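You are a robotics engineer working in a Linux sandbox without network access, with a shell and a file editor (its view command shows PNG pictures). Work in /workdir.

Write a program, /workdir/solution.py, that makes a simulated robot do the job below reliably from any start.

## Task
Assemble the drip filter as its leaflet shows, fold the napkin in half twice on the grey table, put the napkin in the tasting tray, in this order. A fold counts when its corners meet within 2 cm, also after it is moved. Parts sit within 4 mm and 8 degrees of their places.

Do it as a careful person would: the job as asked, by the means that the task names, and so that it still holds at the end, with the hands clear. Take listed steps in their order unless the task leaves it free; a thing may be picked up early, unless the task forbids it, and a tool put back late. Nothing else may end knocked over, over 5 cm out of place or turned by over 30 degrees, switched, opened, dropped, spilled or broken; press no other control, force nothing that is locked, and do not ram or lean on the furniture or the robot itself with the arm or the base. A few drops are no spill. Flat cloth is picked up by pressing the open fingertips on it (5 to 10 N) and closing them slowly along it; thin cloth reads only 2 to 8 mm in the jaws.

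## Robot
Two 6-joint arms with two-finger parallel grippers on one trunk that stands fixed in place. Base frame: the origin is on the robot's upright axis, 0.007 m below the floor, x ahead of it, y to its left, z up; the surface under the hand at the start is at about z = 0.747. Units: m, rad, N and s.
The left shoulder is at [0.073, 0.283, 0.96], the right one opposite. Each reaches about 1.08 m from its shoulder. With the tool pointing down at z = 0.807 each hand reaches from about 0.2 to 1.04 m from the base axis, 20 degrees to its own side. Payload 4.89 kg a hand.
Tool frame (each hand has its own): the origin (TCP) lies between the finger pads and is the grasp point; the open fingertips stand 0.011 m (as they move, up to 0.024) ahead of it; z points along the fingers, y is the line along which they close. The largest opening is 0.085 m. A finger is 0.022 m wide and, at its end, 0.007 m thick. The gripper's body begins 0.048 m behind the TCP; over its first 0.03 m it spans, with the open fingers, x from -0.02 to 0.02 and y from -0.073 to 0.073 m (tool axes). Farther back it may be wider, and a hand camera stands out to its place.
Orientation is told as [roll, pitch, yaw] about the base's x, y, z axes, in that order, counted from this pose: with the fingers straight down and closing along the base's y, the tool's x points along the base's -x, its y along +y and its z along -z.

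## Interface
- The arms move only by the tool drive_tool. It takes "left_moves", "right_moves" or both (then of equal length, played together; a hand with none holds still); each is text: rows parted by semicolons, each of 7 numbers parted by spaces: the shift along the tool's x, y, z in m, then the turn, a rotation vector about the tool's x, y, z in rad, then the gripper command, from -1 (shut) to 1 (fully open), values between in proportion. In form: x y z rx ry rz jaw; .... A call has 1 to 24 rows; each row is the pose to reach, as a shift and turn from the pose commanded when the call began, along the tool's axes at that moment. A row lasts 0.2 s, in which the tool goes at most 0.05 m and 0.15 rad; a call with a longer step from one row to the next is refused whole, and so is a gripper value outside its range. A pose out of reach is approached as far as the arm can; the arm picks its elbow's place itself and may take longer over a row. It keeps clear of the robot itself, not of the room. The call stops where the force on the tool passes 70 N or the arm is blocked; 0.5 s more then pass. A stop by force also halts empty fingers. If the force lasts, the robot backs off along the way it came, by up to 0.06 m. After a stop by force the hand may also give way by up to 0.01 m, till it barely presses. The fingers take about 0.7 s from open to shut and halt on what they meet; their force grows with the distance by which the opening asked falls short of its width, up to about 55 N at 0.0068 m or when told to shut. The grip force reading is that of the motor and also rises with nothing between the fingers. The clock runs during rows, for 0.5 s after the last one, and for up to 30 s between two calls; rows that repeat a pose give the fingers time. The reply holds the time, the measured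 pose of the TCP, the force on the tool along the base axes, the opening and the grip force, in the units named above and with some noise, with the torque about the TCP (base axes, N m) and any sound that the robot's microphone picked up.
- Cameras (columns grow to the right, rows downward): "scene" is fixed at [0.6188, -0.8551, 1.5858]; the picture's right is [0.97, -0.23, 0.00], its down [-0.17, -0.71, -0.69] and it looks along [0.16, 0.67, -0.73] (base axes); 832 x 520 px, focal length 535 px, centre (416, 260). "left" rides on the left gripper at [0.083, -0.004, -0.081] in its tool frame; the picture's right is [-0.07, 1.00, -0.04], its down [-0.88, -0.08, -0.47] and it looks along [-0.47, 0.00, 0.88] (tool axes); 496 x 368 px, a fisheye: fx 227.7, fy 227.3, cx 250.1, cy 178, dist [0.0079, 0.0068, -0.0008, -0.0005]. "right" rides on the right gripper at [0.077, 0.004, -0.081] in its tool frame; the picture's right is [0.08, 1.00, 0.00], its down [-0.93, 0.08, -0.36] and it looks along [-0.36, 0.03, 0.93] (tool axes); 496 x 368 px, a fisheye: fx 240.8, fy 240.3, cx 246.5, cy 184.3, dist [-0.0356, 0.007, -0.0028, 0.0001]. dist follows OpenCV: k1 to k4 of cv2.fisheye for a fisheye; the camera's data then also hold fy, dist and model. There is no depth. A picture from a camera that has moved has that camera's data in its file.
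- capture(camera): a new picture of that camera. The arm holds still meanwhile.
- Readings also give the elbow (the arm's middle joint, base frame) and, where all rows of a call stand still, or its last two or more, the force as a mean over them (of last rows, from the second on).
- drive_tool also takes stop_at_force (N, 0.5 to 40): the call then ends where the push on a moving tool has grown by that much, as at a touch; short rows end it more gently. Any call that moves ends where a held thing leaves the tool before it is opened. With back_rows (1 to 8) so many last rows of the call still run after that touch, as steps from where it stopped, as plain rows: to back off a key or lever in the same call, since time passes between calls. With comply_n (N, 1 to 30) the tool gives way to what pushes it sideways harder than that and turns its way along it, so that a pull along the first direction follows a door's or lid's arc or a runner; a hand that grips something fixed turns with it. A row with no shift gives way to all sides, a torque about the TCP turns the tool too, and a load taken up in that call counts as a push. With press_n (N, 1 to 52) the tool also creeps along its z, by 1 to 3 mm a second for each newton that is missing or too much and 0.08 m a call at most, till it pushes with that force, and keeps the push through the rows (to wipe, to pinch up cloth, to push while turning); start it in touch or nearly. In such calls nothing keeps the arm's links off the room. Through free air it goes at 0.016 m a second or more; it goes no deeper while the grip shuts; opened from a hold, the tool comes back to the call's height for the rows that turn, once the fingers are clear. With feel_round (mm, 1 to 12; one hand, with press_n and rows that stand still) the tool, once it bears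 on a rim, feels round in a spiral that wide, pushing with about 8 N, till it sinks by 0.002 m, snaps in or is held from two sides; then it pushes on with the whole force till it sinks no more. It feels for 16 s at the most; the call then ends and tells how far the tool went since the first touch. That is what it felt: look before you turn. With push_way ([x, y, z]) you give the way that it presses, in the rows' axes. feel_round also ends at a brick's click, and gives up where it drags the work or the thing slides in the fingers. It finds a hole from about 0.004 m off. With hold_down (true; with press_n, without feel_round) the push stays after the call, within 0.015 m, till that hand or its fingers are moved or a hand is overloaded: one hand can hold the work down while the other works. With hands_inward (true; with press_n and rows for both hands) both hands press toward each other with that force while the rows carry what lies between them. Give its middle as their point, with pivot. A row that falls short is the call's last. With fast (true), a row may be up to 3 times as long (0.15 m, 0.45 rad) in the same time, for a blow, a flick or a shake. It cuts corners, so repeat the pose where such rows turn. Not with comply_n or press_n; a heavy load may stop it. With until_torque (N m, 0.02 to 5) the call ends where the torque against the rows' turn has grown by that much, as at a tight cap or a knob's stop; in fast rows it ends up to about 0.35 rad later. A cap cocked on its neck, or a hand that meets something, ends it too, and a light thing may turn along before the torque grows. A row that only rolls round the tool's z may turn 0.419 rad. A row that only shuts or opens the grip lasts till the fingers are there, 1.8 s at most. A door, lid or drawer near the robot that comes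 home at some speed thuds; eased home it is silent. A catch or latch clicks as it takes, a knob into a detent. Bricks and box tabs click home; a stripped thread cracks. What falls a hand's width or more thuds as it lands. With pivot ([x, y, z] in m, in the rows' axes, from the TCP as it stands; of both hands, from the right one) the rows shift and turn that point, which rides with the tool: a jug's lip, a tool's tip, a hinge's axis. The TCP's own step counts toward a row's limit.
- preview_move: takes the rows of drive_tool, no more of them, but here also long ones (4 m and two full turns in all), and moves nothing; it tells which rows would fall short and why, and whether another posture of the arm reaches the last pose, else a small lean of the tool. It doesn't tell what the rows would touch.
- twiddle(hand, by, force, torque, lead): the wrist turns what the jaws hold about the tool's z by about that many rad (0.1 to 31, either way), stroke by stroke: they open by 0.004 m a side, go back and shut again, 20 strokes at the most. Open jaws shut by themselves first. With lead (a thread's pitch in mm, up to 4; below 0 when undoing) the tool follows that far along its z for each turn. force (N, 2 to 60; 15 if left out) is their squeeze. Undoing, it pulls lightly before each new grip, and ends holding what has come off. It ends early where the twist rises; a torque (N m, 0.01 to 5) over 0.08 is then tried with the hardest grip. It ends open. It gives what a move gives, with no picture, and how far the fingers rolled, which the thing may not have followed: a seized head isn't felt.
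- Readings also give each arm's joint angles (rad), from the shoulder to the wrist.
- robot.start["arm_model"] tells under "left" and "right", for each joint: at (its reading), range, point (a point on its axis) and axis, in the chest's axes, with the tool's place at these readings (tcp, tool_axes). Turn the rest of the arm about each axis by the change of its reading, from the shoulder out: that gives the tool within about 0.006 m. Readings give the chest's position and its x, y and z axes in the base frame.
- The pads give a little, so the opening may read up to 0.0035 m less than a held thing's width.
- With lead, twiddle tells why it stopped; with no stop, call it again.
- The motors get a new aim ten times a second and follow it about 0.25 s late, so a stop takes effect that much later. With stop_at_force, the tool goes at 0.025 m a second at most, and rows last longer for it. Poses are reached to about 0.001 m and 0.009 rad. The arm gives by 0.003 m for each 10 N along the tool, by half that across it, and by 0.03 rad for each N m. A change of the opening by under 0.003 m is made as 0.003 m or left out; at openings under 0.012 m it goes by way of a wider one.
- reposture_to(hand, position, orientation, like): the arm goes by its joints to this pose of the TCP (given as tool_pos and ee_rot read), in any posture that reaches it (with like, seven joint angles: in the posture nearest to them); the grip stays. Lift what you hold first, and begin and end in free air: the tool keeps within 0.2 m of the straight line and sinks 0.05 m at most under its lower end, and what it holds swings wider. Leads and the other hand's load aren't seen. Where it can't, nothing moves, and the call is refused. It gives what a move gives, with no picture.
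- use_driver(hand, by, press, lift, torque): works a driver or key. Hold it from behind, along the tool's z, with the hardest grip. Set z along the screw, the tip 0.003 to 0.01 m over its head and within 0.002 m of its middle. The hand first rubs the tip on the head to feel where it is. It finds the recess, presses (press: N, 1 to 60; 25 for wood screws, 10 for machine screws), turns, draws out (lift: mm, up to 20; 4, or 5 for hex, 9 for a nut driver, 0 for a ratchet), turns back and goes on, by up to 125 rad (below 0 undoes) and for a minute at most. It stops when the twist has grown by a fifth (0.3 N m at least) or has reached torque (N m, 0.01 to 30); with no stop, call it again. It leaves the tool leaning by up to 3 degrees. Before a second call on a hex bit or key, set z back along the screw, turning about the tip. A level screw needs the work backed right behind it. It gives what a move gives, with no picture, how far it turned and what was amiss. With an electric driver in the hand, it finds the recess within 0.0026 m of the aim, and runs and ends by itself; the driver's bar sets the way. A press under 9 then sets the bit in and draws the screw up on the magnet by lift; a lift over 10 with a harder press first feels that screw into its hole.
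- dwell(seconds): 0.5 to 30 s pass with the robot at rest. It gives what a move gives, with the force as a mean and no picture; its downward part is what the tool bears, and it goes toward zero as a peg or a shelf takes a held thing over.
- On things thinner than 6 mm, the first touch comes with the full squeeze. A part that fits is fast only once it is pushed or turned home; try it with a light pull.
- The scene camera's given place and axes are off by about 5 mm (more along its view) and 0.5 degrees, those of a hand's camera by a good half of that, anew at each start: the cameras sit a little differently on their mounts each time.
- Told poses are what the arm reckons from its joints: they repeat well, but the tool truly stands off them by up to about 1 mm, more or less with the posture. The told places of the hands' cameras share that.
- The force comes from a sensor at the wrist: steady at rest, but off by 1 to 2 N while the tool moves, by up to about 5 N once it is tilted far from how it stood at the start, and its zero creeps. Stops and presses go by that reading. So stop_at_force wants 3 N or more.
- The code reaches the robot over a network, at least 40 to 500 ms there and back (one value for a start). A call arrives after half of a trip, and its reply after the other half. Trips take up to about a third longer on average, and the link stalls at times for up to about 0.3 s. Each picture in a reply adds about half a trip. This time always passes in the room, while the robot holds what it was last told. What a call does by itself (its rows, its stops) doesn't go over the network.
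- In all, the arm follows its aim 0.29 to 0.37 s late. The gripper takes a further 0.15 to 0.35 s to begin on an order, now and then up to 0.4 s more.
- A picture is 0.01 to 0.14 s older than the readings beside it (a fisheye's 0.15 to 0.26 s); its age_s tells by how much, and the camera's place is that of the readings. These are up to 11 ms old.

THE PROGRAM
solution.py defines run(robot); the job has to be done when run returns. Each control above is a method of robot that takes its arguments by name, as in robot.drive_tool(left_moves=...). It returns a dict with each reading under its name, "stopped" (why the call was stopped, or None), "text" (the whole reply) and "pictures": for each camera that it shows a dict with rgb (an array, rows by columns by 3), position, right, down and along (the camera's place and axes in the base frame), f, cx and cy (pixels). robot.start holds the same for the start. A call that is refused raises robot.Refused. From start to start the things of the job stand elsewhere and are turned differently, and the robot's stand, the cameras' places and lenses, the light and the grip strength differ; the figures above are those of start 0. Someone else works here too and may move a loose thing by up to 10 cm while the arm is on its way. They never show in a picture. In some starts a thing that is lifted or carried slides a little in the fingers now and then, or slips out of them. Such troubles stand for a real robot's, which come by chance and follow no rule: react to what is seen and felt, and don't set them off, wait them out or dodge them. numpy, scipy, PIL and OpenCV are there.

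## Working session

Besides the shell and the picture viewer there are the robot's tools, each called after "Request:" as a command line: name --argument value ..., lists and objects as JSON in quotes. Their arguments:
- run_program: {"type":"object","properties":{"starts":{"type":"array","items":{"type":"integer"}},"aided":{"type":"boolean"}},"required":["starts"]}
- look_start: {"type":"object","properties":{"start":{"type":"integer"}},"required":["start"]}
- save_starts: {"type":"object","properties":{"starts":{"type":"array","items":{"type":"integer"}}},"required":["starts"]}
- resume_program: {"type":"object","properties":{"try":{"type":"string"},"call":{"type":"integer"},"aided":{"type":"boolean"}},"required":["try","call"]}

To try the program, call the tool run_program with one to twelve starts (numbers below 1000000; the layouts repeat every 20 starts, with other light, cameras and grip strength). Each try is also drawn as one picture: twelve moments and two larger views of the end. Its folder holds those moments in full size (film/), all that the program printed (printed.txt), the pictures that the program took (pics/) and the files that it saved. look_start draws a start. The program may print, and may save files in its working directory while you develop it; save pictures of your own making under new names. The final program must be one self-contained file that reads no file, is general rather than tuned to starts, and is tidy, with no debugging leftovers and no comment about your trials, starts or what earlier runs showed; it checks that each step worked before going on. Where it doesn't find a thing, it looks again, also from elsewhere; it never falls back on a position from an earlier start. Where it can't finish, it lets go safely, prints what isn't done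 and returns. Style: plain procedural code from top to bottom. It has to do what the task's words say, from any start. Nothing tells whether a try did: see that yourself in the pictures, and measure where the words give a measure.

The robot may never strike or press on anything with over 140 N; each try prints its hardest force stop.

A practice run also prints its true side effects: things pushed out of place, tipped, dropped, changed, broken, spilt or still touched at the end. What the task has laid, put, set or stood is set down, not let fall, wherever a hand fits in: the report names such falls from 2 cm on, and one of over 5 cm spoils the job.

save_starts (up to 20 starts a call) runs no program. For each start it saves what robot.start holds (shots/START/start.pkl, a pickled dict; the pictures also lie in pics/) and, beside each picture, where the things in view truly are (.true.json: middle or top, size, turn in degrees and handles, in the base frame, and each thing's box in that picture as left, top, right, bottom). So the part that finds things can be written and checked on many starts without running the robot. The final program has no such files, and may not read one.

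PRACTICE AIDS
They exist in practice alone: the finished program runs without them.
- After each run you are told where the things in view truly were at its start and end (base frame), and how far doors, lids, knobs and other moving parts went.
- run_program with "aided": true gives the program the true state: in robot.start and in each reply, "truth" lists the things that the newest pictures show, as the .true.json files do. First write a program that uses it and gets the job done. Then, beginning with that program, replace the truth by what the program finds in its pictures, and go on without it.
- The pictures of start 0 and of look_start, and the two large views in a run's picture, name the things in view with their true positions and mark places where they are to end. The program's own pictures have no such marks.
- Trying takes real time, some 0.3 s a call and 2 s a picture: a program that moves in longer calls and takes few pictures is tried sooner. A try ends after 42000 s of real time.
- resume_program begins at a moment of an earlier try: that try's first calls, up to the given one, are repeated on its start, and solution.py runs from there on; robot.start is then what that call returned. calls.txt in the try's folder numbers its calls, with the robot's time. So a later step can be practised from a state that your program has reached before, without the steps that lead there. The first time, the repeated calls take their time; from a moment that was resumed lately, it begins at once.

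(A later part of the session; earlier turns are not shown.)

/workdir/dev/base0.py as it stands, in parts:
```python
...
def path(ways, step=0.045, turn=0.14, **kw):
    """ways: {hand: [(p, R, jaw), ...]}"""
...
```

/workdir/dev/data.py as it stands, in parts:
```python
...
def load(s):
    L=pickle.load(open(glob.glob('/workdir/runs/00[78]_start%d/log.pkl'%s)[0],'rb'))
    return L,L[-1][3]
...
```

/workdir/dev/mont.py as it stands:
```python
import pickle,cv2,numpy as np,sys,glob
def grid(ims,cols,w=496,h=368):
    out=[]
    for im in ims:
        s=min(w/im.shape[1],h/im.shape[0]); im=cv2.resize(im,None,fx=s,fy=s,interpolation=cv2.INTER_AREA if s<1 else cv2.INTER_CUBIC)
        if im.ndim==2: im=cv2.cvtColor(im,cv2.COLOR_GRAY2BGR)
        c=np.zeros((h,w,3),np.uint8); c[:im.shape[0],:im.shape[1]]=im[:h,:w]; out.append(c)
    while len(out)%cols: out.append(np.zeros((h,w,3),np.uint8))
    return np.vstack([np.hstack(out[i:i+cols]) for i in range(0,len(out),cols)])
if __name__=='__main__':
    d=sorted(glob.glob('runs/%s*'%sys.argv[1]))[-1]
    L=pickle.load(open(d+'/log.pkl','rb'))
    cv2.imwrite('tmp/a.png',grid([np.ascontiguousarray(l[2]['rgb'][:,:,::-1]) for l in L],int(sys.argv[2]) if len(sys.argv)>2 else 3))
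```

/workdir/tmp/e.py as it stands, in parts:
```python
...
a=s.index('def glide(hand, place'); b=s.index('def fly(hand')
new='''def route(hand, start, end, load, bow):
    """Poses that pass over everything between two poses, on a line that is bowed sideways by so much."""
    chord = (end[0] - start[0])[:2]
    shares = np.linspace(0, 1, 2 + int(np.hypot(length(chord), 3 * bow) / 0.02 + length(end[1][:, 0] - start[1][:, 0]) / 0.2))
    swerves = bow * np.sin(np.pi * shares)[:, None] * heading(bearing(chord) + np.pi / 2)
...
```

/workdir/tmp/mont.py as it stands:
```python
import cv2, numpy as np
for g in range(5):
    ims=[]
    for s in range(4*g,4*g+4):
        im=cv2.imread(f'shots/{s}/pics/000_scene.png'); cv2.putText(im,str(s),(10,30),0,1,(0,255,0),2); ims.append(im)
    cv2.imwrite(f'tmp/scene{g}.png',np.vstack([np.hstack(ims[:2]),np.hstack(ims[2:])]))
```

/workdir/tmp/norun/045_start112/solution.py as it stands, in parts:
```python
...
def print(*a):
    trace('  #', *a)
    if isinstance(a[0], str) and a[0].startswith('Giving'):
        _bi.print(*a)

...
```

View /workdir/tmp/a.png

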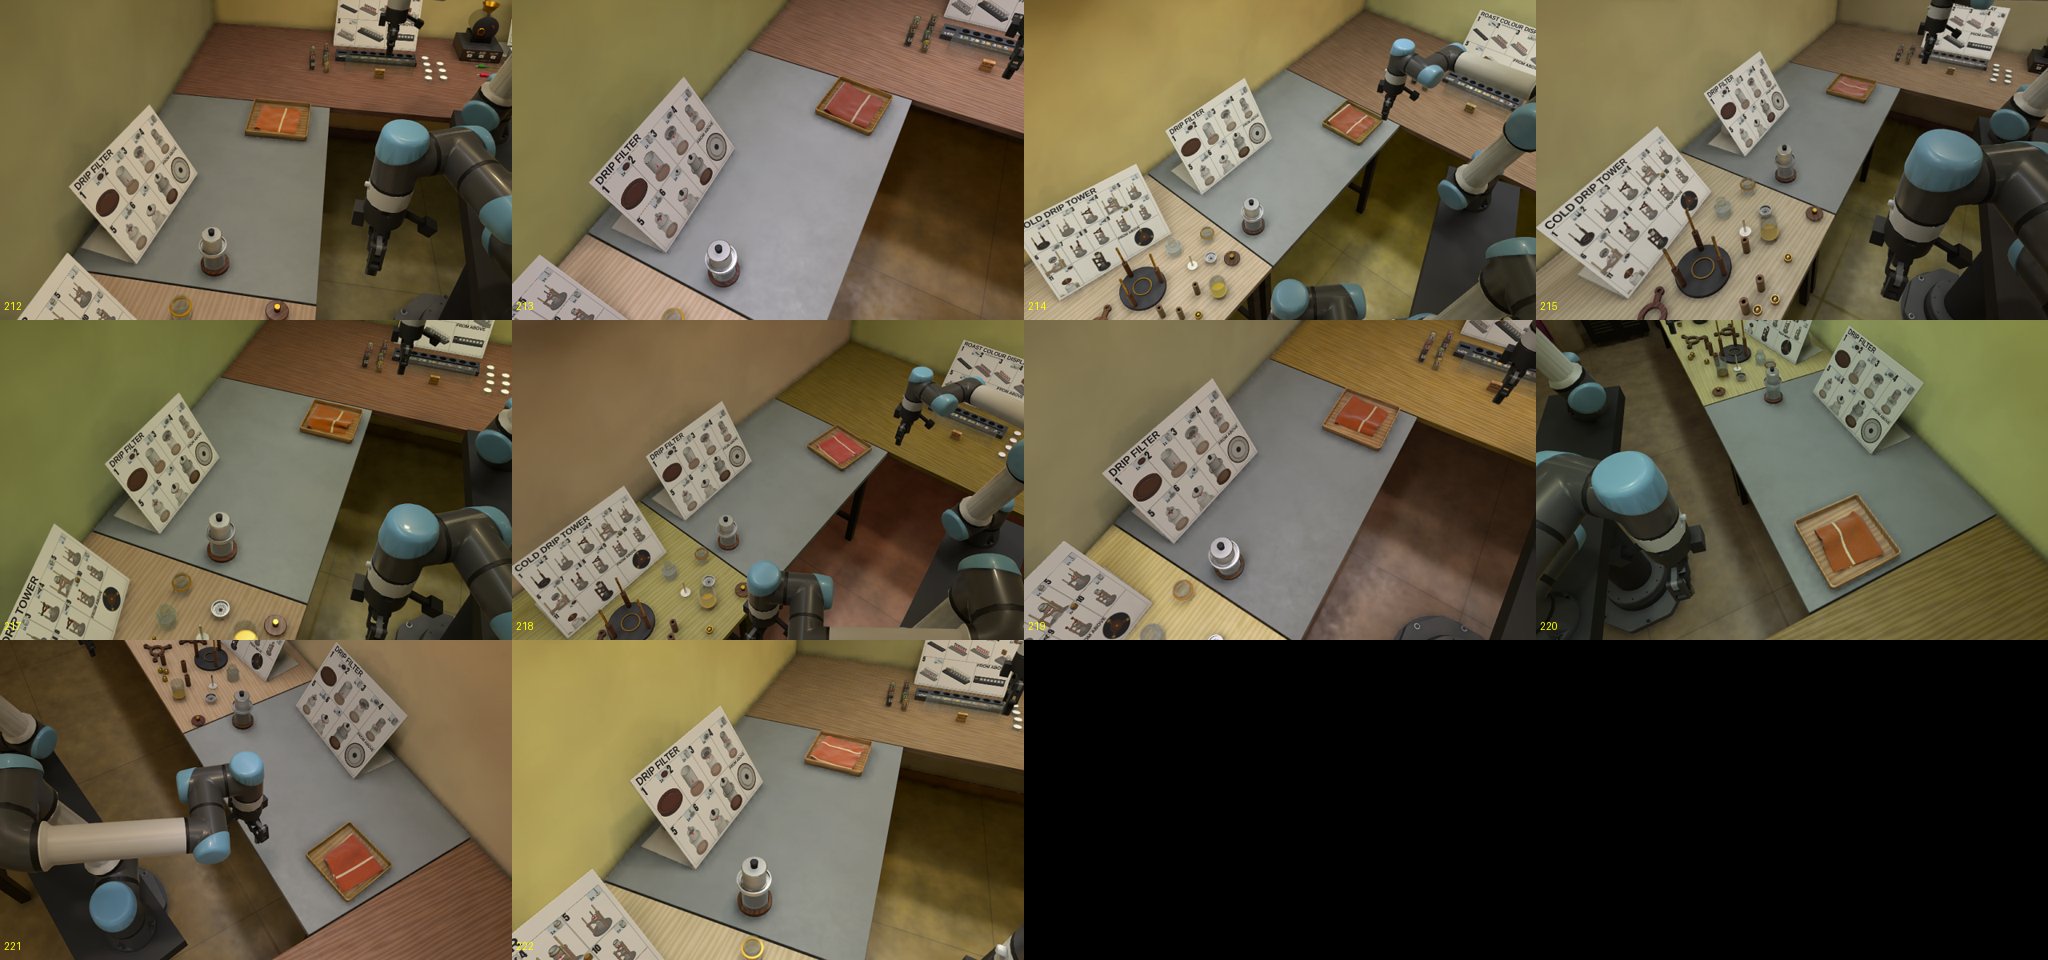

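```bash
cd /workdir && cat src/40_napkin.py src/45_open.py | grep -v '#dev'
```

```text
# ---------------------------------------------------------------- seeing the napkin

def napkin_view(picture, low=(-0.02, -0.94), high=(0.5, -0.05), step=0.0015):
    """The napkin on a level grid: where it lies, how bright its stripes are there, and what is in view."""
    grid = level_grid(low, high, step, 0.007)
    view, seen = tint_view(picture, grid)
    seen &= grid[..., 0] > 0
    red = blur(view @ (1, -1, 0), 0.8)
    on_wood = tray_margin(grid[..., :2]) > -0.02
    core = seen & (red > np.where(on_wood, world["wood"] + 0.2, 0.36))
    core = largest_patch(morph(morph(core, cv2.MORPH_CLOSE, int(0.018 / step) | 1), cv2.MORPH_OPEN, 5))
    level = np.median(red[core]) if core.any() else 1.0
    body = seen & (red > np.where(on_wood, 0.73, 0.5) * level) & morph(core, cv2.MORPH_DILATE, int(0.012 / step) | 1)
    cloth = largest_patch(morph(body, cv2.MORPH_CLOSE, int(0.024 / step) | 1))
    green = np.where(cloth, view[..., 1], np.median(view[..., 1][core]) if core.any() else 0)
    stripes = cv2.morphologyEx(blur(green, 0.8), cv2.MORPH_TOPHAT, np.ones((int(0.02 / step),) * 2))
    seen[[0, -1]] = seen[:, [0, -1]] = False
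    return dict(grid=grid, step=step, cloth=cloth, area=cloth.sum() * step ** 2, seen=seen,
                stripes=stripes * np.clip(1 - red / level, 0, 1))


def read_off(sheet, layer, points):
    """A layer of a napkin view at these points of the table."""
    return sample(np.float32(sheet[layer]), ((points - sheet["grid"][0, 0, :2]) / sheet["step"])[..., ::-1])


def outline(sheet):
    """The napkin's outline as points 1 mm apart."""
    rim = max(cv2.findContours(np.uint8(sheet["cloth"]), cv2.RETR_EXTERNAL, cv2.CHAIN_APPROX_NONE)[0], key=len)[:, 0]
    points = gaussian_filter1d(sheet["grid"][rim[:, 1], rim[:, 0], :2], 1.0, 0, mode="wrap")
    run = np.r_[0, np.cumsum(length(np.diff(points, axis=0)))]
    return np.stack([np.interp(np.arange(0, run[-1], 0.001), run, points[:, k]) for k in (0, 1)], 1)


def find_corners(sheet):
    """The outline's corners in turn: tip, the two sides' directions, and how much each looks like one of the napkin's own.

    Those are square, and a stripe runs beside one of their sides, a sixth of the napkin's length away.
    """
    points, corners = outline(sheet), []
    sharpness = (unit(np.roll(points, 25, 0) - points) * unit(np.roll(points, -25, 0) - points)).sum(1)
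    for i in np.flatnonzero((sharpness > -0.75) & (sharpness == maximum_filter1d(sharpness, 41, mode="wrap"))):
        sides = [points[(i + way * np.arange(6, 42)) % len(points)] for way in (-1, 1)]
        ways = np.array([unit(side[18:].mean(0) - side[:18].mean(0)) for side in sides])
        if np.linalg.det(ways) > -0.2 or read_off(sheet, "seen", points[i] + 0.008 * ROUND[::6, :2]).min() < 1:
            continue
        tip = sides[0].mean(0) + ways[0] * np.linalg.solve(ways.T, sides[1].mean(0) - sides[0].mean(0))[0]
        tip = tip if length(tip - points[i]) < 0.008 else points[i]
        marks = []
        for across, along in (ways, ways[::-1]):
            patch = tip + np.arange(0.01, 0.09, 0.001)[:, None, None] * across + np.arange(0.006, 0.045, 0.003)[:, None] * along
            stripes = np.minimum(read_off(sheet, "stripes", patch) / 0.25, 1)
            marks.append(stripes[34:52].max(0).mean() - stripes[:27].max(0).mean() - 0.5 * stripes[60:].max(0).mean())
        square = np.exp(-(ways[0] @ ways[1] / 0.4) ** 2)
        corners.append(dict(tip=tip, ways=ways, run=0.001 * i, own=square * (0.3 + 0.7 * max(*marks, 0)), stripe=np.argmax(marks)))
    return corners


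def square_corner(sheet, outward):
    """Where the outline sticks out farthest this way, the right angle that best fits it there, and how well that does."""
    points = outline(sheet)
    clear = read_off(sheet, "seen", points[:, None] + 0.004 * ROUND[::9, :2]).min(1)
    points = points[clear == clear.max()]
    tip = points[np.argmax(points @ heading(outward))]
    points = points[length(points - tip) < 0.09]

    def misfit(values):
        return ((points - values[:2]) @ heading(values[2] + np.pi * np.array([0.75, -0.75])).T).min(1)

    fit = least_squares(misfit, (*tip, outward), loss="soft_l1", f_scale=0.001, x_scale=(1, 1, 20))
    return dict(tip=tip + 0.0015 * heading(outward), vertex=fit.x[:2],
                ways=heading(fit.x[2] + np.pi * np.array([0.75, -0.75])), own=np.mean(abs(fit.fun) < 0.005))


def side_length(sheet, edge):
    """The square napkin's side: three times the spacing of its stripes, which run along or across this edge."""
    matches, near = 0, abs((sheet["grid"][..., :2] - edge[0]) @ heading(bearing(edge[1] - edge[0]) + np.pi / 2)) < 0.19
    for way in heading(bearing(edge[1] - edge[0]) + np.array([0, np.pi / 2])):
        profile = np.histogram(sheet["grid"][..., :2] @ way, 2000, (-1, 1), weights=sheet["stripes"] * near)[0]
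        profile = gaussian_filter1d(profile, 3) - gaussian_filter1d(profile, 20)
        matches += np.array([profile[lag:] @ profile[:-lag] for lag in range(85, 130)])
    return 0.003 * (85 + matches.argmax())


def near_edge(left_sheet, right_sheet, end="tip"):
    """The ends of the napkin's near edge, each from its own view, its length, and whether it is straight and square.

    An open napkin's edge ends at its corners' tips; where layers lie on each other, the fitted vertex is steadier.
    """
    if min(left_sheet["area"], right_sheet["area"]) < 0.004:
        return None, 0.0, False
    left, right = square_corner(left_sheet, 0.75 * np.pi), square_corner(right_sheet, -0.75 * np.pi)
    line = right[end] - left[end]
    straight = min(left["ways"][0] @ unit(line), -right["ways"][1] @ unit(line))
    bulge = max(np.max((outline(sheet) - left[end]) @ heading(bearing(line) - np.pi / 2)) for sheet in (left_sheet, right_sheet))
    neat = straight > 0.975 and bulge < 0.025 and min(left["own"], right["own"]) > 0.7
    return np.array([left[end], right[end]]), length(line), neat


def rectangle(sheet, width, depth):
    """The napkin's corners if it is a rectangle of about this size; the first two end its near or left short side."""
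    angle = np.radians(cv2.minAreaRect(np.float32(outline(sheet)))[2])
    for turn in sorted(wrap(angle + np.pi / 2 * np.arange(4)), key=lambda turn: abs(turn + 0.5))[:2]:
        corners = np.array([square_corner(sheet, turn + way * np.pi)["vertex"] for way in (0.75, -0.75, -0.25, 0.25)])
        sides = length(corners - np.roll(corners, -1, 0))
        tucked = depth > width and sides[1::2].mean() / 2 - sides[::2].mean() > 0.014
        if abs(sides - (width, depth, width, depth)).max() < 0.025 and 0.92 < sheet["area"] / (width * depth) < 1.2 and not tucked:
            return corners
    return None


# ---------------------------------------------------------------- opening the napkin out

PINCH = 0.034  # how wide the fingers start when they pinch up cloth
LANE = -0.41  # the y along which the napkin is laid out


def has_cloth(hand):
    return world["jaws"][hand] == 0 and finger_gap(hand) > 0.0006


def pressing(x, y, yaw, gap):
    """The pose in which the upright fingers bear on the napkin there."""
    return tips_at(np.array([x, y, 0.002]), attitude(yaw), gap), attitude(yaw), gap


def can_press(hand, touch):
    place, axes, gap = pressing(*touch)
    return reaches(hand, place + 0.03 * UP, axes) and room_left(arm_balls(hand, place, axes, gap)) > 0.004


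def slide(starts, ends):
    """Press the fingers lightly on the napkin and slide it along from one touch of each hand (x, y, yaw, gap) to another."""
    for hand, touch in starts.items():
        place, axes, gap = pressing(*touch)
        fly(hand, place + 0.025 * UP, axes, gap)
        feel_down(hand, place)
    count = max(length(np.subtract(ends[hand], starts[hand]) / (0.007, 0.007, 0.05, 0.005)) for hand in starts)
    rows = {}
    for hand in starts:
        poses = [pressing(*touch) for touch in np.linspace(starts[hand], ends[hand], min(24, 3 + int(count)))]
        rows[hand] = [(place + UP * (tool_pose(hand)[0] - poses[0][0]), axes, gap) for place, axes, gap in poses]
    send_rows(rows, press_n=3.5)
    travel({hand: [(tool_pose(hand)[0] + 0.05 * UP, None, None)] for hand in starts})


def see_napkin():
    """A view of the whole napkin from above; if an edge of it hangs over the table's front, it is slid in first."""
    for view in [((0.16, -0.45), 0.36, 0.0)] * 2 + [((0.2, -0.4), 0.36, 1.5), ((0.16, -0.45), 0.36, 0.0)]:
        sheet = napkin_view(view_from("right", *view))
        points = sheet["grid"][sheet["cloth"]]
        brink = points[points[:, 0] < 0.004]
        if len(brink) * sheet["step"] ** 2 > 0.0004 and points[:, 0].max() < 0.34:
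            depth = min(0.1, points[:, 0].max() / 2)
            slide(*(dict(right=(x, np.median(brink[:, 1]), 0, WIDE_OPEN)) for x in (depth, depth + 0.05)))
        elif sheet["area"] > 0.009:
            break
    need(sheet["area"] > 0.004, "the napkin isn't to be seen")
    return sheet


def pinch_place(sheet, tip, axes):
    """The place nearest to a corner's tip where both open fingertips bear on cloth."""
    places = level_grid(tip - 0.07, tip + 0.07, 0.0015)[..., :2].reshape(-1, 2)
    across = unit(axes[:2, 1])
    soles = np.array([side * (PINCH / 2 + 0.008) * across + end * 0.011 * across[::-1] * (1, -1)
                      for side in (1, -1) for end in (1, -1)])
    points = places[:, None] + soles
    off_cloth = (1 - read_off(sheet, "cloth", points)) * read_off(sheet, "seen", points) + (points[..., 0] < 0.003)
    return places[np.argmin(length(places - tip) + (off_cloth > 0.5).sum(1))]


def over_pinch(hand, xy, axes):
    """The pose from which the hand comes down for a pinch."""
    return pull_into_reach(hand, tips_at(at(xy, 0.09), axes), axes), axes, PINCH


def pinch_options(hand, sheet, corner, toward):
    """The best ways to pinch up a corner with the jaws about across this direction: cost, place and axes.

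    Those are left out from which the wrist would have to turn the long way round and wind the cloth up.
    """
    yaw = bearing(max(corner["ways"], key=lambda way: way @ toward)) if corner["own"] > 0.5 else bearing(toward)
    options = []
    for turn in np.arange(-1.6, 1.7, 0.2):
        if SIDE[hand] * arm_shape(hand, at(corner["tip"], 0), attitude(yaw + turn))[2] > 1.5:
            continue
        xy = pinch_place(sheet, corner["tip"], attitude(yaw + turn))
        for lean in np.arange(-0.8, 0.9, 0.1):
            axes = attitude(yaw + turn, lean)
            if all(reaches(hand, tips_at(at(xy, z), axes), axes) for z in (0, 0.07)):
                if room_left(arm_balls(hand, tips_at(at(xy, 0.003), axes), axes, PINCH)) > 0.004:
                    options.append((lean ** 2 + 0.3 * abs(lean) + 0.5 * abs(turn), xy, axes))
    return sorted(options, key=first)[:40]


def pinch_balls(hand, xy, axes):
    """The arm's balls while it pinches there, and all that it sweeps through on its way from where it parks."""
    start, end = parked(hand), over_pinch(hand, xy, axes)
    way = [between(hand, start, end, share) for share in np.linspace(0.4, 1, 7)]
    poses = [(tips_at(at(xy, z), axes), axes, PINCH) for z in (0.02, 0.0, 0.06)]
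    poses += [(pull_into_reach(hand, at(place, 0.125), frame), frame, gap) for place, frame, gap in way]
    balls = [arm_balls(hand, *pose) for pose in poses]
    return balls[0], np.vstack(balls)


def plan_pair(sheet, left, right):
    """The cost of pinching up these corners with the left and right hand, and each hand's corner and axes, in the order to go."""
    corners, options = dict(left=left, right=right), {}
    for hand, corner in corners.items():
        options[hand] = [(cost, hand, axes, *pinch_balls(hand, xy, axes))
                         for cost, xy, axes in pinch_options(hand, sheet, corner, corners[other(hand)]["tip"] - corner["tip"])]
    for pair in sorted(product(options["right"], options["left"]), key=lambda pair: sum(map(first, pair))):
        for (cost, hand, axes, still, _), (next_cost, next_hand, next_axes, _, swept) in permutations(pair):
            if room_between(still, swept) > 0.015:
                return cost + next_cost, {hand: (corners[hand], axes), next_hand: (corners[next_hand], next_axes)}
    return np.inf, None


def pinch(hand, xy, axes):
    """Pinch up the cloth there and lift it a little; if it stays down, try wider and harder. Tells whether it is held."""
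    for gap, force in ((PINCH, 8.5), (PINCH + 0.006, 10)):
        move(hand, tips_at(at(xy, 0.03), axes, gap), axes, gap)
        move(hand, tips_at(at(xy, 0.012), axes, gap))
        feel_down(hand, tips_at(at(xy, 0.001), axes, gap))
        place, now = tool_pose(hand)
        send_rows({hand: [(place, now, g) for g in np.linspace(gap, 0, 8)]}, press_n=force, push_way=list(-now[2]))
        move(hand, tips_at(at(xy, 0.02), axes), gap=0.0, step=0.005)
        if has_cloth(hand):
            return True
    return False


def pinch_corner(hand, sheet, corner, axes):
    """Pinch up a corner after a closer look, since the cloth may have shifted. Tells whether it is held."""
    world["pinched"].append(corner["tip"])
    xy = pinch_place(sheet, corner["tip"], axes)
    if not glide(hand, *over_pinch(hand, xy, axes)):
        return False
    close = napkin_view(look(hand), xy - 0.13, xy + 0.13, 0.001)
    close["cloth"] |= ~close["seen"] & (read_off(sheet, "cloth", close["grid"][..., :2]) > 0.5)
    points = close["grid"][close["cloth"] & (length(close["grid"][..., :2] - corner["tip"]) < 0.06)][:, :2]
    if len(points) < 300:
        return False
    tip = points[np.argmin(points @ corner["ways"].sum(0))]
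    return length(tip - corner["tip"]) < 0.055 and pinch(hand, pinch_place(close, tip, axes), axes)


def cloth_pose(hand, point, upright):
    """The pose with the shut fingertips at this point, tilted outward as far as the arm's reach asks."""
    hinge = at(heading(bearing(point - shoulder(hand)) - np.pi / 2), 0)
    for tilt in np.arange(0, 0.85, 0.04):
        axes = Rotation.from_rotvec(tilt * hinge).as_matrix() @ upright
        if arm_shape(hand, tips_at(point, axes), axes)[1] > 0.015:
            break
    return pull_into_reach(hand, tips_at(point, axes), axes), axes, None


def edge_poses(hold, middle, turn=0.0):
    """The hands' poses with the held edge's middle there and turned by so much from along the table's front.

    The hold tells, for each hand, how far to the left of that middle it grips and its axes.
    """
    return {hand: cloth_pose(hand, middle + turned((0, aside, 0), turn), turned(axes, turn))
            for hand, (aside, axes) in hold.items()}


def carry_edge(hold, stages, **options):
    """Take the edge through stages of (middle, turn) if any hand has it. Tells whether all hands still hold it."""
    poses = [edge_poses(hold, *stage) for stage in stages]
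    if any(map(has_cloth, hold)):
        travel({hand: [pose[hand] for pose in poses] for hand in hold}, **options)
    return all(map(has_cloth, hold))


def drop_cloth(hands):
    """Lower what these hands hold to the table, open them and rise."""
    drops = {hand: max(fingertips(hand)[2] - 0.015, 0) * has_cloth(hand) for hand in hands}
    travel({hand: [(tool_pose(hand)[0] - UP * drop, None, None)] for hand, drop in drops.items()})
    travel({hand: [(None, None, 0.015), (None, None, 0.03)] for hand in hands})
    risen = {hand: pull_into_reach(hand, tool_pose(hand)[0] + 0.09 * UP, tool_pose(hand)[1]) for hand in hands}
    travel({hand: [(place, None, None)] for hand, place in risen.items()}, step=0.02)


def lift_corners():
    """Lift the two pinched corners over the table's front and draw them taut. Tells the hold and its width."""
    left, right = map(fingertips, HANDS)
    middle, width, turn = (left + right) / 2, length(left - right), wrap(bearing(right - left) + np.pi / 2)
    twist = {hand: np.clip(wrap(bearing(SIDE[hand] * tool_pose(hand)[1][:, 1]) - turn), -1.2, 1.2) for hand in HANDS}

    def hold(apart):
        return {hand: (SIDE[hand] * apart / 2 - max(apart / 2 - 0.135, 0),
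                       attitude(-SIDE[hand] * np.pi / 2, 0.3 * (apart < 0.21)) @ turned(np.eye(3), -twist[hand])) for hand in HANDS}

    goal, ways = np.array([0.05, LANE, 0.33]), {hand: [] for hand in HANDS}
    slack = np.clip(width - 0.18, 0.012, 0.07)
    for (share, z), hand in product(((0, 0.12), (0.25, 0.2), (0.5, 0.26), (0.75, 0.3), (1, 0.33)), HANDS):
        axes = between(hand, (*tool_pose(hand), 0), (*edge_poses(hold(width - slack), goal)[hand][:2], 0), share)[1]
        aside = SIDE[hand] * (width - slack * min(0.5 + share, 1)) / 2
        point = at(middle + share * (goal - middle), z) + turned((0, aside, 0), turn * (1 - share))
        ways[hand].append(cloth_pose(hand, point, axes))
    travel(ways, step=0.035)
    if carry_edge(hold(width - slack), [(goal,)]):
        carry_edge(hold(0.4), [(goal,)], stop_at_force=3, step=0.012)
        width = min(length(fingertips("left") - fingertips("right")) - 0.015, 0.355)
    return hold(width), width


def drape(hold, hanging):
    """Draw the hanging cloth over the table's front edge, which smooths it, till its lower end lies on the top."""
    far = next((x for x in np.arange(min(hanging, 0.36), 0.15, -0.01) if all(
        pose[1][:, 2] @ hold[hand][1][:, 2] > 0.85 and room_left(arm_balls(hand, *pose[:2], 0.03)) > 0.01
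        for z in (0.015, 0.15) for hand, pose in edge_poses(hold, (x, LANE, z)).items())), 0.15)
    end = (far, LANE, min(0.035 + (hanging - far) / 0.55, 0.25))
    carry_edge(hold, [((x, LANE, z),) for x, z in ((-0.05, 0.33), (-0.05, 0.12), (0.04, 0.05))])
    return carry_edge(hold, [((far - 0.04, LANE, 0.035),), (end,)], step=0.028)


def drag_across(hand):
    """Let the cloth hang from one corner and lay it across the top. It stays over the table, since one grip may slip."""
    park(other(hand))
    start, end = LANE - 0.16 * SIDE[hand], LANE + 0.2 * SIDE[hand]
    far = next((x for x in np.arange(0.28, 0.15, -0.01) if can_press(hand, (x + 0.02, end, 0, PINCH))), 0.15)
    move(hand, *cloth_pose(hand, at(fingertips(hand), max(fingertips(hand)[2], 0.2)), tool_pose(hand)[1]))
    carry_edge({hand: (0.0, attitude(0))}, [((0.1, start, 0.42),), ((0.05 + far / 2, LANE, 0.2),), ((far, end, 0.035),)], step=0.03)


def worth(corner):
    """How likely a corner of the outline is one of the napkin's own (sharp ones mostly are), less for each pinch there so far."""
    tries = sum(length(tip - corner["tip"]) < 0.025 for tip in world["pinched"][-6:])
    return np.clip(max(corner["own"], 2 * corner["ways"][0] @ corner["ways"][1]), 0.22, 0.85) * 0.6 ** tries


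def pair_worth(a, b, round_trip):
    """How likely two corners of the outline lie on one edge of the napkin, and best at its ends."""
    chord, arc = length(a["tip"] - b["tip"]), round_trip / 2 - abs(abs(b["run"] - a["run"]) - round_trip / 2)
    if not 0.14 < chord < 0.35:
        return 0.0
    if arc < chord + 0.05:
        return worth(a) * worth(b) * (0.7 + chord / 0.3 * (arc < chord + 0.02))
    if min(a["own"], b["own"]) > 0.6:
        return worth(a) * worth(b) * (0.8 if a["stripe"] != b["stripe"] else 0.1)
    return worth(a) * worth(b) * 0.4 * (arc < 0.4)


def choose_corners(sheet, sideways):
    """Each hand's corner and axes: for two corners that seem to end one edge (a side edge, if asked), else for the most likely one."""
    corners, round_trip = [c for c in find_corners(sheet) if c["tip"][0] > 0], 0.001 * len(outline(sheet))
    pairs = [(pair_worth(a, b, round_trip), (a, b)) for a, b in permutations(corners, 2)
             if (-0.4 if sideways else -1) <= unit(b["tip"] - a["tip"])[1] < 0.4]
    options = [(0.0, None)]
    for merit, pair in sorted(pairs, key=first)[-5:]:
        cost, plan = plan_pair(sheet, *pair)
        options.append((merit / (1 + 0.2 * cost), plan))
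    for corner, hand in product(sorted(corners, key=worth)[-4:], HANDS):
        for cost, _, axes in pinch_options(hand, sheet, corner, np.array([1, -0.5 * SIDE[hand]]))[:1]:
            options.append(((0.08 - 0.04 * SIDE[hand]) * worth(corner) / (1 + 0.2 * cost), {hand: (corner, axes)}))
    merit, plan = max(options, key=first)
    need(plan, "no corner of the napkin is in reach")
    return plan


def lay_out(sheet, plan):
    """Lift the napkin by one or two corners and lay it down again, more open than it was."""
    park(other(next(iter(plan))))
    if all(pinch_corner(hand, sheet, *plan[hand]) for hand in plan):
        hold, width = lift_corners() if len(plan) == 2 else (None, 0.0)
        holding = list(filter(has_cloth, plan))
        if len(holding) == 2:
            drape(hold, np.hypot(0.31, max(0.28 - width, 0)))
        elif holding:
            work_fingers(other(*holding), WIDE_OPEN if len(plan) == 1 else PINCH)
            drag_across(*holding)
    drop_cloth([hand for hand in plan if world["jaws"][hand] < 0.08] or plan)
```

```bash
cd /workdir && cat src/47_fold.py | grep -v '#dev'
```

```text
# ---------------------------------------------------------------- folding the napkin

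# A pinch from above gathers the cloth and lifts only its top layer. So to fold and carry the napkin,
# an edge is slid out over the table's front and gripped by its faces, one finger above the other.
GRIP_LANE = -0.36
GRIP_LINE = -0.002  # the fingertips' x in that grip
GRIP_TILT = 1.0
OVERHANGS = (0.019, 0.023, 0.026)  # by the number of folds; any more would hang straight down
SLACK = 0.98  # the hands carry an edge a little closer together than they gripped it
INSET = 0.02  # how far from its ends an edge is gripped for a fold


def tilted(axes, tilt, turn=0.0):
    """These axes tilted by so much from straight down toward the table's back, and then turned."""
    return Rotation.from_euler("yz", [-tilt, turn]).as_matrix() @ axes


def edge_hold(hand, aside, splay=0.0):
    """How a hand holds an edge this far left of its middle, with the fingers turned by the splay."""
    return aside, tilted(tilted(attitude(-SIDE[hand] * np.pi / 2), GRIP_TILT, splay), -GRIP_TILT)


def lower_finger_at(point, axes, gap):
    """The pose in which the lower finger's pad ends at this point."""
    return point - axes[:, 2] * tips_ahead(gap) + axes[:, 1] * np.sign(axes[2, 1]) * gap / 2, axes, gap


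def edge_turn(edge):
    """How far an edge, given by its left and right end, is turned from along the table's front."""
    return wrap(bearing(edge[1] - edge[0]) + np.pi / 2)


def corner_touches(edge):
    """Where the hands press on the two corners at this edge."""
    turn = edge_turn(edge)
    return {hand: (*(end + 0.054 * heading(turn - 0.73 * SIDE[hand])), turn, 0.02) for hand, end in zip(HANDS, edge)}


def close_look(hand, xy):
    """A picture with the hand's camera close above this place."""
    fly(hand, pull_into_reach(hand, at(xy + (0.08, 0), 0.08), attitude(0)), attitude(0), WIDE_OPEN)
    return look(hand)


def slide_out_by_corners(edge, side, overhang):
    """Slide the limp, open napkin's edge out over the table's front, a hand on each corner. Tells its length, or None."""
    if not all(can_press(*touch) for touch in corner_touches(edge).items()):
        return None
    right, left = (napkin_view(close_look(hand, end), end - 0.13, end + 0.13, 0.001) for hand, end in zip(HANDS[::-1], edge[::-1]))
    ends, width, straight = near_edge(left, right)
    if not straight or width < side - 0.01 or length(ends - edge).max() > 0.025:
        return None
    slide(corner_touches(ends), corner_touches(np.array([(-overhang, GRIP_LANE + way * width / 2) for way in (1, -1)])))
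    return width


def slide_edge(edge, x, behind):
    """Slide the folded napkin, pressed this far behind an edge, till that edge lies along the table's front at this x."""
    turn = edge_turn(edge)
    place, axes, _ = pressing(*(edge.mean(0) + behind * heading(turn)), 0, WIDE_OPEN)
    start = pull_into_reach("right", place, axes)
    end = (x + behind, GRIP_LANE, 0) + turned(start - place, -turn)
    slide(dict(right=(*start[:2], 0, WIDE_OPEN)), dict(right=(*end[:2], -1.06 * turn, WIDE_OPEN)))


def slide_out(edge, behind, overhang):
    """Slide the folded napkin's edge near to the table's front and, after a close look, out over it. Tells its length, or None."""
    slide_edge(edge, 0.02, behind)
    sheet = napkin_view(view_from("right", (0.07, GRIP_LANE), 0.14, 0.0), (-0.01, -0.65), (0.2, -0.1), 0.001)
    ends, width, _ = near_edge(sheet, sheet, "vertex")
    if abs(width - length(edge[1] - edge[0])) > 0.025 or length(ends.mean(0) - (0.02, GRIP_LANE)) > 0.05:
        return None
    slide_edge(ends, -overhang, 0.06)
    return width


def grip_line(axes):
    """How near to the table's front the middle of the lower fingertip may come."""
    return GRIP_LINE - 0.011 * abs(tilted(axes, GRIP_TILT)[0, 0])


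def grip_edge(hold, overhang):
    """Come up under the overhanging edge, shut the fingers on it and lift. Tells whether it is held."""
    def poses(stages):
        return {hand: [lower_finger_at((grip_line(axes) + x, GRIP_LANE + aside, z), tilted(axes, GRIP_TILT), gap)
                       for x, z, gap in stages] for hand, (aside, axes) in hold.items()}

    below = -overhang - 0.007
    for hand, (pose,) in poses([(below, 0.05, 0.06)]).items():
        fly(hand, *pose)
    travel(poses([(below, below, 0.06)]), step=0.03)
    travel(poses([(0, below, 0.06), (0, 0.002, 0.05)]), step=0.008)
    travel(poses([(0, 0.003, gap) for gap in np.linspace(0.045, 0, 10)]))
    if not all(map(has_cloth, hold)):
        travel(poses([(0, 0.003, 0.015), (0, 0.003, 0.03), (below, 0.003, 0.03)]), step=0.01)
        return False
    travel({hand: [cloth_pose(hand, np.array([x, GRIP_LANE + SLACK * aside, z]), tilted(axes, tilt))
                   for x, z, tilt in ((0.01, 0.05, 0.95), (0.06, 0.19, 0.45))] for hand, (aside, axes) in hold.items()}, step=0.028)
    return True


def lay_flat(hold, hanging):
    return carry_edge(hold, [((0.04, LANE, 0.33),)]) & drape(hold, hanging)


def trailing_edge(hold, width, hanging, folds, leeway):
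    """Drape the held napkin and tell where the held edge has to go; if the free end isn't neat, lay the napkin flat again."""
    if lay_flat(hold, hanging) and carry_edge(hold, [((0.23, LANE, 0.12),), ((0.16, LANE, 0.11),)], step=0.02):
        sheets = [napkin_view(look(hand), (-0.02, -0.68), (0.2, -0.15), 0.001) for hand in HANDS]
        ends, seen_width, straight = near_edge(*sheets, "vertex" if folds else "tip")
        if straight and max(abs(seen_width - width), 0.7 * np.ptp(ends[:, 0])) < leeway:
            # In the second fold all four corners come to lie at the right end, so that end counts more.
            return ends + folds * np.array([-0.004, 0.001 + 0.35 * (width - seen_width)])
        lay_flat(hold, hanging)
    return None


def lay_edge_on(ends, hold, overhang):
    """Lay the held edge onto these corners and draw the lower fingers out from under it."""
    turn = edge_turn(ends)
    travel({hand: [cloth_pose(hand, at(ends.mean(0), z) + turned((overhang + grip_line(axes) + short, aside, 0), turn),
                              tilted(axes, tilt, turn))
                   for short, z, tilt in ((0.095, 0.1, 0.5), (0.025, 0.05, 0.9), (0.005, 0.02, 0.9), (0.005, 0.008, 0.9))]
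            for hand, (aside, axes) in hold.items()}, step=0.012)
    travel({hand: [lower_finger_at(fingertips(hand) + at(-back * heading(turn), back / 10), tool_pose(hand)[1], gap)
                   for back, gap in ((0, 0.008), (0, 0.016), (0, 0.025), (overhang + 0.015, 0.025))] for hand in hold}, step=0.01)


def top_layer_falls_short(corner, outward, leeway):
    """Whether the top layer ends farther than the leeway inside a side of this corner; its edge shows as a line of shade."""
    park("left")
    picture = close_look("right", corner)
    sheet = napkin_view(picture, corner - 0.1, corner + 0.1, 0.001)
    if sheet["area"] < 0.003:
        return True
    fit = square_corner(sheet, outward)
    grid = level_grid((0, 0), (0.043, 0.043), 0.0005, 0.007)
    grid[..., :2] = fit["vertex"] + grid[..., :2] @ fit["ways"]
    shade = sample(picture["log"][..., 0], project(picture, grid))
    shade = blur(shade, 1.2) - blur(shade, 5)
    slopes = [maximum_filter1d(abs(cv2.blur(np.gradient(view, axis=0), (10, 1))), 7, 0) for view in (shade, shade.T)]
    return np.median(np.array(slopes)[:, int(leeway / 0.0005):76, 44:], 2).max(initial=0) > 0.014


def fold_over(width, folds, side, leeway):
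    """Lift the napkin by its overhanging edge, lay its other end on the table and the edge onto that.

    Tells how many neat folds it then has.
    """
    overhang, aside = OVERHANGS[folds], width / 2 - INSET
    hold = dict(right=edge_hold("right", -aside), left=edge_hold("left", aside, -0.3 * (aside < 0.1)))
    slack = {hand: (SLACK * aside, axes) for hand, (aside, axes) in hold.items()}
    ends = trailing_edge(slack, width, side - overhang + 0.035, folds, leeway) if grip_edge(hold, overhang) else None
    if ends is None:
        drop_cloth(hold)
        return folds
    lay_edge_on(ends, slack, overhang)
    drop_cloth(hold)
    for end, outward in zip(ends[folds:], (0.75 * np.pi, -0.75 * np.pi)[folds:]):
        if top_layer_falls_short(end, outward, 0.016 + 0.004 * world["refolds"]):
            world["refolds"] += 1
            return 0
    return folds + 1


def put_in_tray(corners):
    """Carry the folded napkin by its open edge and lay it in the tray. Tells whether it lies there, still folded."""
    hand, overhang, aside = "right", OVERHANGS[2], -0.032
    look_for_tray()
    middle, yaw, size = world["tray"]
    if not slide_out(corners[:2], 0.065, overhang):
        return False
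    if grip_edge({hand: edge_hold(hand, aside)}, overhang) and has_cloth(hand):
        home = GRIP_LINE + overhang + 0.006 - length(corners[2] - corners[1]) / 2
        stages = ((size / 2 + 0.02, 0.2, 0.5), (size / 2 + 0.02, 0.15, 0.5), (0.03, 0.07, 0.75),
                  (home + 0.005, 0.04, 0.75), (home, 0.016, 0.75))
        travel({hand: [cloth_pose(hand, at(middle, z) + turned((ahead, aside, 0), yaw), tilted(attitude(np.pi / 2), tilt, yaw))
                       for ahead, z, tilt in stages]}, step=0.02)
    place, axes = tool_pose(hand)
    move(hand, place + 0.008 * UP, gap=0.022)
    move(hand, place + 0.01 * UP - 0.07 * axes[:, 2], step=0.01)
    sheet, side = napkin_view(look_for_tray()), 0.975 * length(corners - np.roll(corners, 1, 0)).mean()
    corners = rectangle(sheet, side, side) if sheet["area"] > 0.004 else None
    return corners is not None and tray_margin(corners).min() > 0.004


def serve_napkin():
    """Lay the napkin open, fold it twice and put it in the tray; whenever it isn't as neat as it should be, begin anew."""
    world["things"].pop("napkin", None)
    folds = side = tries = 0
    for _ in range(45):
        sheet = see_napkin()
        corners = rectangle(sheet, side / 2, side / folds) if folds else None
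        if corners is None or tray_margin(corners).max() > 0:
            edge, side, straight = near_edge(sheet, sheet)
            flat = straight and sheet["area"] > 0.062
            whole = flat and side > (by_stripes := side_length(sheet, edge)) - 0.02
            if whole and tries < 5 and (width := slide_out_by_corners(edge, by_stripes, OVERHANGS[0])):
                folds, tries = fold_over(width, 0, side, 0.007 + 0.003 * tries), tries + 1
            else:
                turn_over = whole and plan_pair(sheet, square_corner(sheet, 0.75 * np.pi), square_corner(sheet, -0.75 * np.pi))[1]
                lay_out(sheet, turn_over or choose_corners(sheet, sideways=flat and not whole))
                folds = tries = 0
        elif folds == 1:
            if width := slide_out(corners[:2], side / 2, OVERHANGS[1]):
                folds = fold_over(width, 1, side, 0.02)
        elif put_in_tray(corners):
            return
    need(False, "the napkin won't lie neatly")
```

```bash
cd /workdir && python3 - <<'EOF'
import glob, json, numpy as np, os
from PIL import Image, ImageDraw
shots=[]
for d in sorted(glob.glob('runs/058_*')):
    P=[]
    for f in sorted(glob.glob(d+'/pics/*.json'),key=lambda f:int(os.path.basename(f).split('_')[0])):
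        n,c=os.path.basename(f)[:-5].split('_')
        if int(n): P.append((int(n),c,np.array(json.load(open(f))['position']),f))
    ref=P[3:6]
    hits=[i for i in range(10,len(P)-3) if all(P[i+k][1]=='right' and np.linalg.norm(P[i+k][2]-ref[k][2])<0.06 for k in range(3))]
    print(d,len(P),[P[i][0] for i in hits])
    for i in hits: shots+= [(d[-3:],P[j]) for j in (i-2,i-1)]
W=Image.new('RGB',(372*4,276*((len(shots)+3)//4)))
for i,(k,p) in enumerate(shots):
    im=Image.open(p[3][:-4]+'png').convert('RGB').resize((372,276)); ImageDraw.Draw(im).text((4,4),'%s call %d'%(k,p[0]),fill=(255,255,0)); W.paste(im,(372*(i%4),276*(i//4)))
W.save('tmp/a.png')
EOF
cmp solution.py dev/final_058.py && echo same; grep -n "open(\|pickle\|truth\|#dev\|import " solution.py
```

```text
runs/058_start212 83 []
runs/058_start213 61 []
runs/058_start214 93 []
runs/058_start215 66 [81]
runs/058_start216 205 []
runs/058_start217 66 []
runs/058_start218 108 []
runs/058_start219 64 [52]
runs/058_start220 86 []
runs/058_start221 76 [90]
runs/058_start222 61 []
runs/058_start223 66 []
same
6:from itertools import permutations, product
8:import cv2
9:import numpy as np
10:from scipy.ndimage import gaussian_filter1d, maximum_filter1d
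11:from scipy.optimize import least_squares
12:from scipy.spatial.transform import Rotation
```

View /workdir/tmp/a.png

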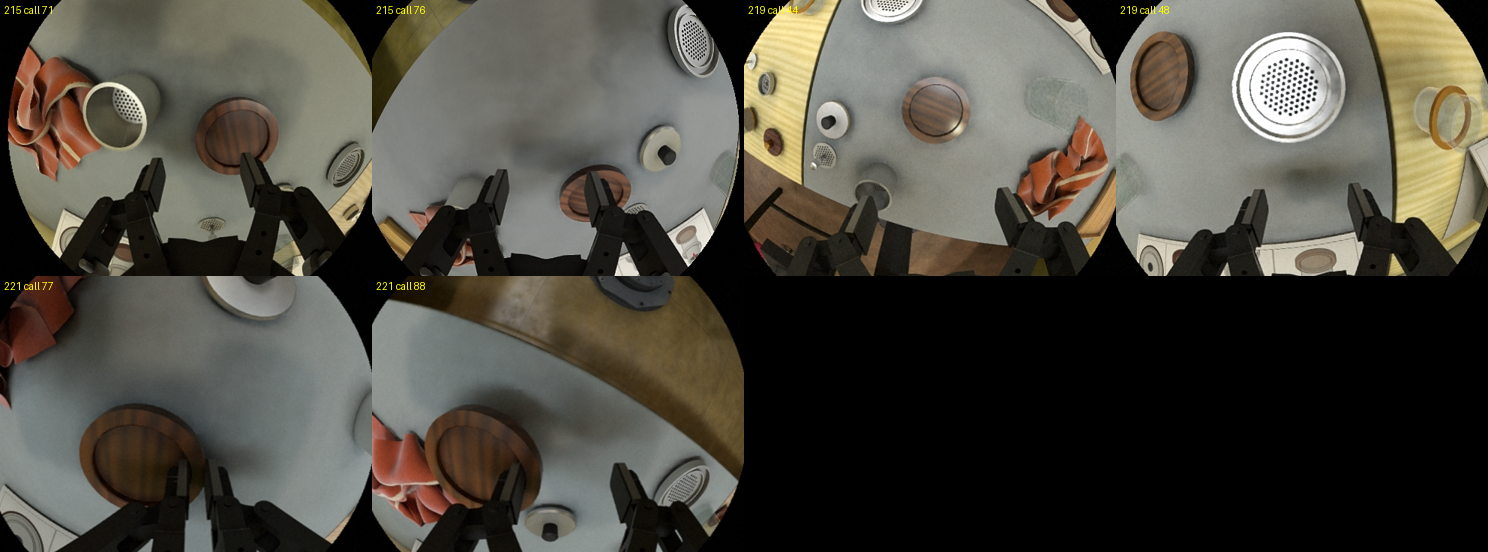

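```bash
cd /workdir && sed -n 66,112p runs/058_start221/calls.txt | tr '\n' ';'; ls runs/058_start221/pics/*.png | head -32 | xargs -n1 basename | tr '\n' ' '; python3 - <<'EOF'
import json,glob
for f in sorted(glob.glob('runs/058_start221/pics/*.json'))[13:28]:
    print(f[-16:], [round(v,3) for v in json.load(open(f))['position']])
EOF
cat dev/pics.py; cat dev/peek.py
```

```text
66 149.8 s drive_tool;67 151.2 s drive_tool;68 152.7 s drive_tool;69 152.9 s capture;70 156.0 s drive_tool;71 156.2 s capture;72 160.4 s drive_tool;73 160.6 s capture;74 164.4 s drive_tool;75 164.5 s capture;76 168.7 s drive_tool;77 172.6 s drive_tool;78 176.1 s drive_tool;79 179.5 s drive_tool;80 179.7 s capture;81 182.2 s drive_tool;82 182.4 s capture;83 186.4 s drive_tool;84 186.6 s capture;85 190.1 s drive_tool;86 190.3 s capture;87 201.9 s drive_tool;88 206.0 s drive_tool;89 211.1 s drive_tool;90 211.2 s capture;91 213.0 s drive_tool;92 214.2 s drive_tool;93 217.6 s drive_tool;94 218.6 s drive_tool;95 220.9 s drive_tool;96 223.2 s drive_tool;97 223.4 s capture;98 224.7 s drive_tool;99 228.6 s drive_tool;100 229.7 s drive_tool;101 232.3 s drive_tool;102 233.4 s drive_tool;103 235.6 s drive_tool;104 237.1 s drive_tool;105 238.7 s drive_tool;106 238.9 s capture;107 243.3 s drive_tool;108 246.8 s drive_tool;109 250.0 s drive_tool;110 250.2 s capture;111 252.0 s drive_tool;112 253.3 s drive_tool;000_left.png 000_right.png 000_scene.png 002_left.png 003_right.png 022_right.png 025_right.png 027_right.png 030_right.png 037_left.png 039_left.png 042_left.png 044_left.png 047_left.png 064_left.png 068_right.png 077_right.png 088_right.png 090_right.png 093_right.png 095_right.png 101_left.png 104_left.png 106_left.png 108_left.png 113_right.png 121_right.png 132_right.png 137_left.png 144_left.png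 155_left.png 157_left.png cs/047_left.json [0.745, 0.12, 0.942]
cs/064_left.json [0.649, 0.115, 0.949]
s/068_right.json [0.805, -0.242, 0.881]
s/077_right.json [0.795, -0.203, 0.849]
s/088_right.json [0.553, -0.228, 0.88]
s/090_right.json [0.732, -0.356, 0.987]
s/093_right.json [0.871, -0.254, 0.987]
s/095_right.json [0.905, -0.142, 1.008]
cs/101_left.json [0.653, -0.147, 0.989]
cs/104_left.json [0.722, 0.039, 0.988]
cs/106_left.json [0.843, 0.058, 0.988]
cs/108_left.json [0.863, -0.039, 0.988]
s/113_right.json [0.682, -0.258, 0.88]
s/121_right.json [0.701, -0.221, 0.849]
s/132_right.json [0.551, -0.227, 0.881]
import cv2,numpy as np,glob,sys,json
sys.path.insert(0,'dev')
from mont import grid
d,cols,ids=sys.argv[1],int(sys.argv[2]),list(map(int,sys.argv[3:]))
ims=[]
for i in ids:
    f=glob.glob('runs/%s/pics/%03d_*.png'%(d,i))[0]
    j=json.load(open(f[:-3]+'json')); print(i,np.round(j['position'],3),np.round(j['along'],2),np.round(j['right'],2))
    im=cv2.imread(f); cv2.putText(im,str(i),(10,30),0,1,(0,255,255),2); ims.append(im)
cv2.imwrite('tmp/a.png',grid(ims,cols))
def run(robot):
    s = robot.start
    print(s["stopped"], s["right_tool_pos"], s["right_ee_rot"], s["right_wrist_force"], s["right_finger_gap"], s["left_tool_pos"], s["left_wrist_force"], s["left_finger_gap"])
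    robot.capture(camera="scene")
    robot.capture(camera="right")
```

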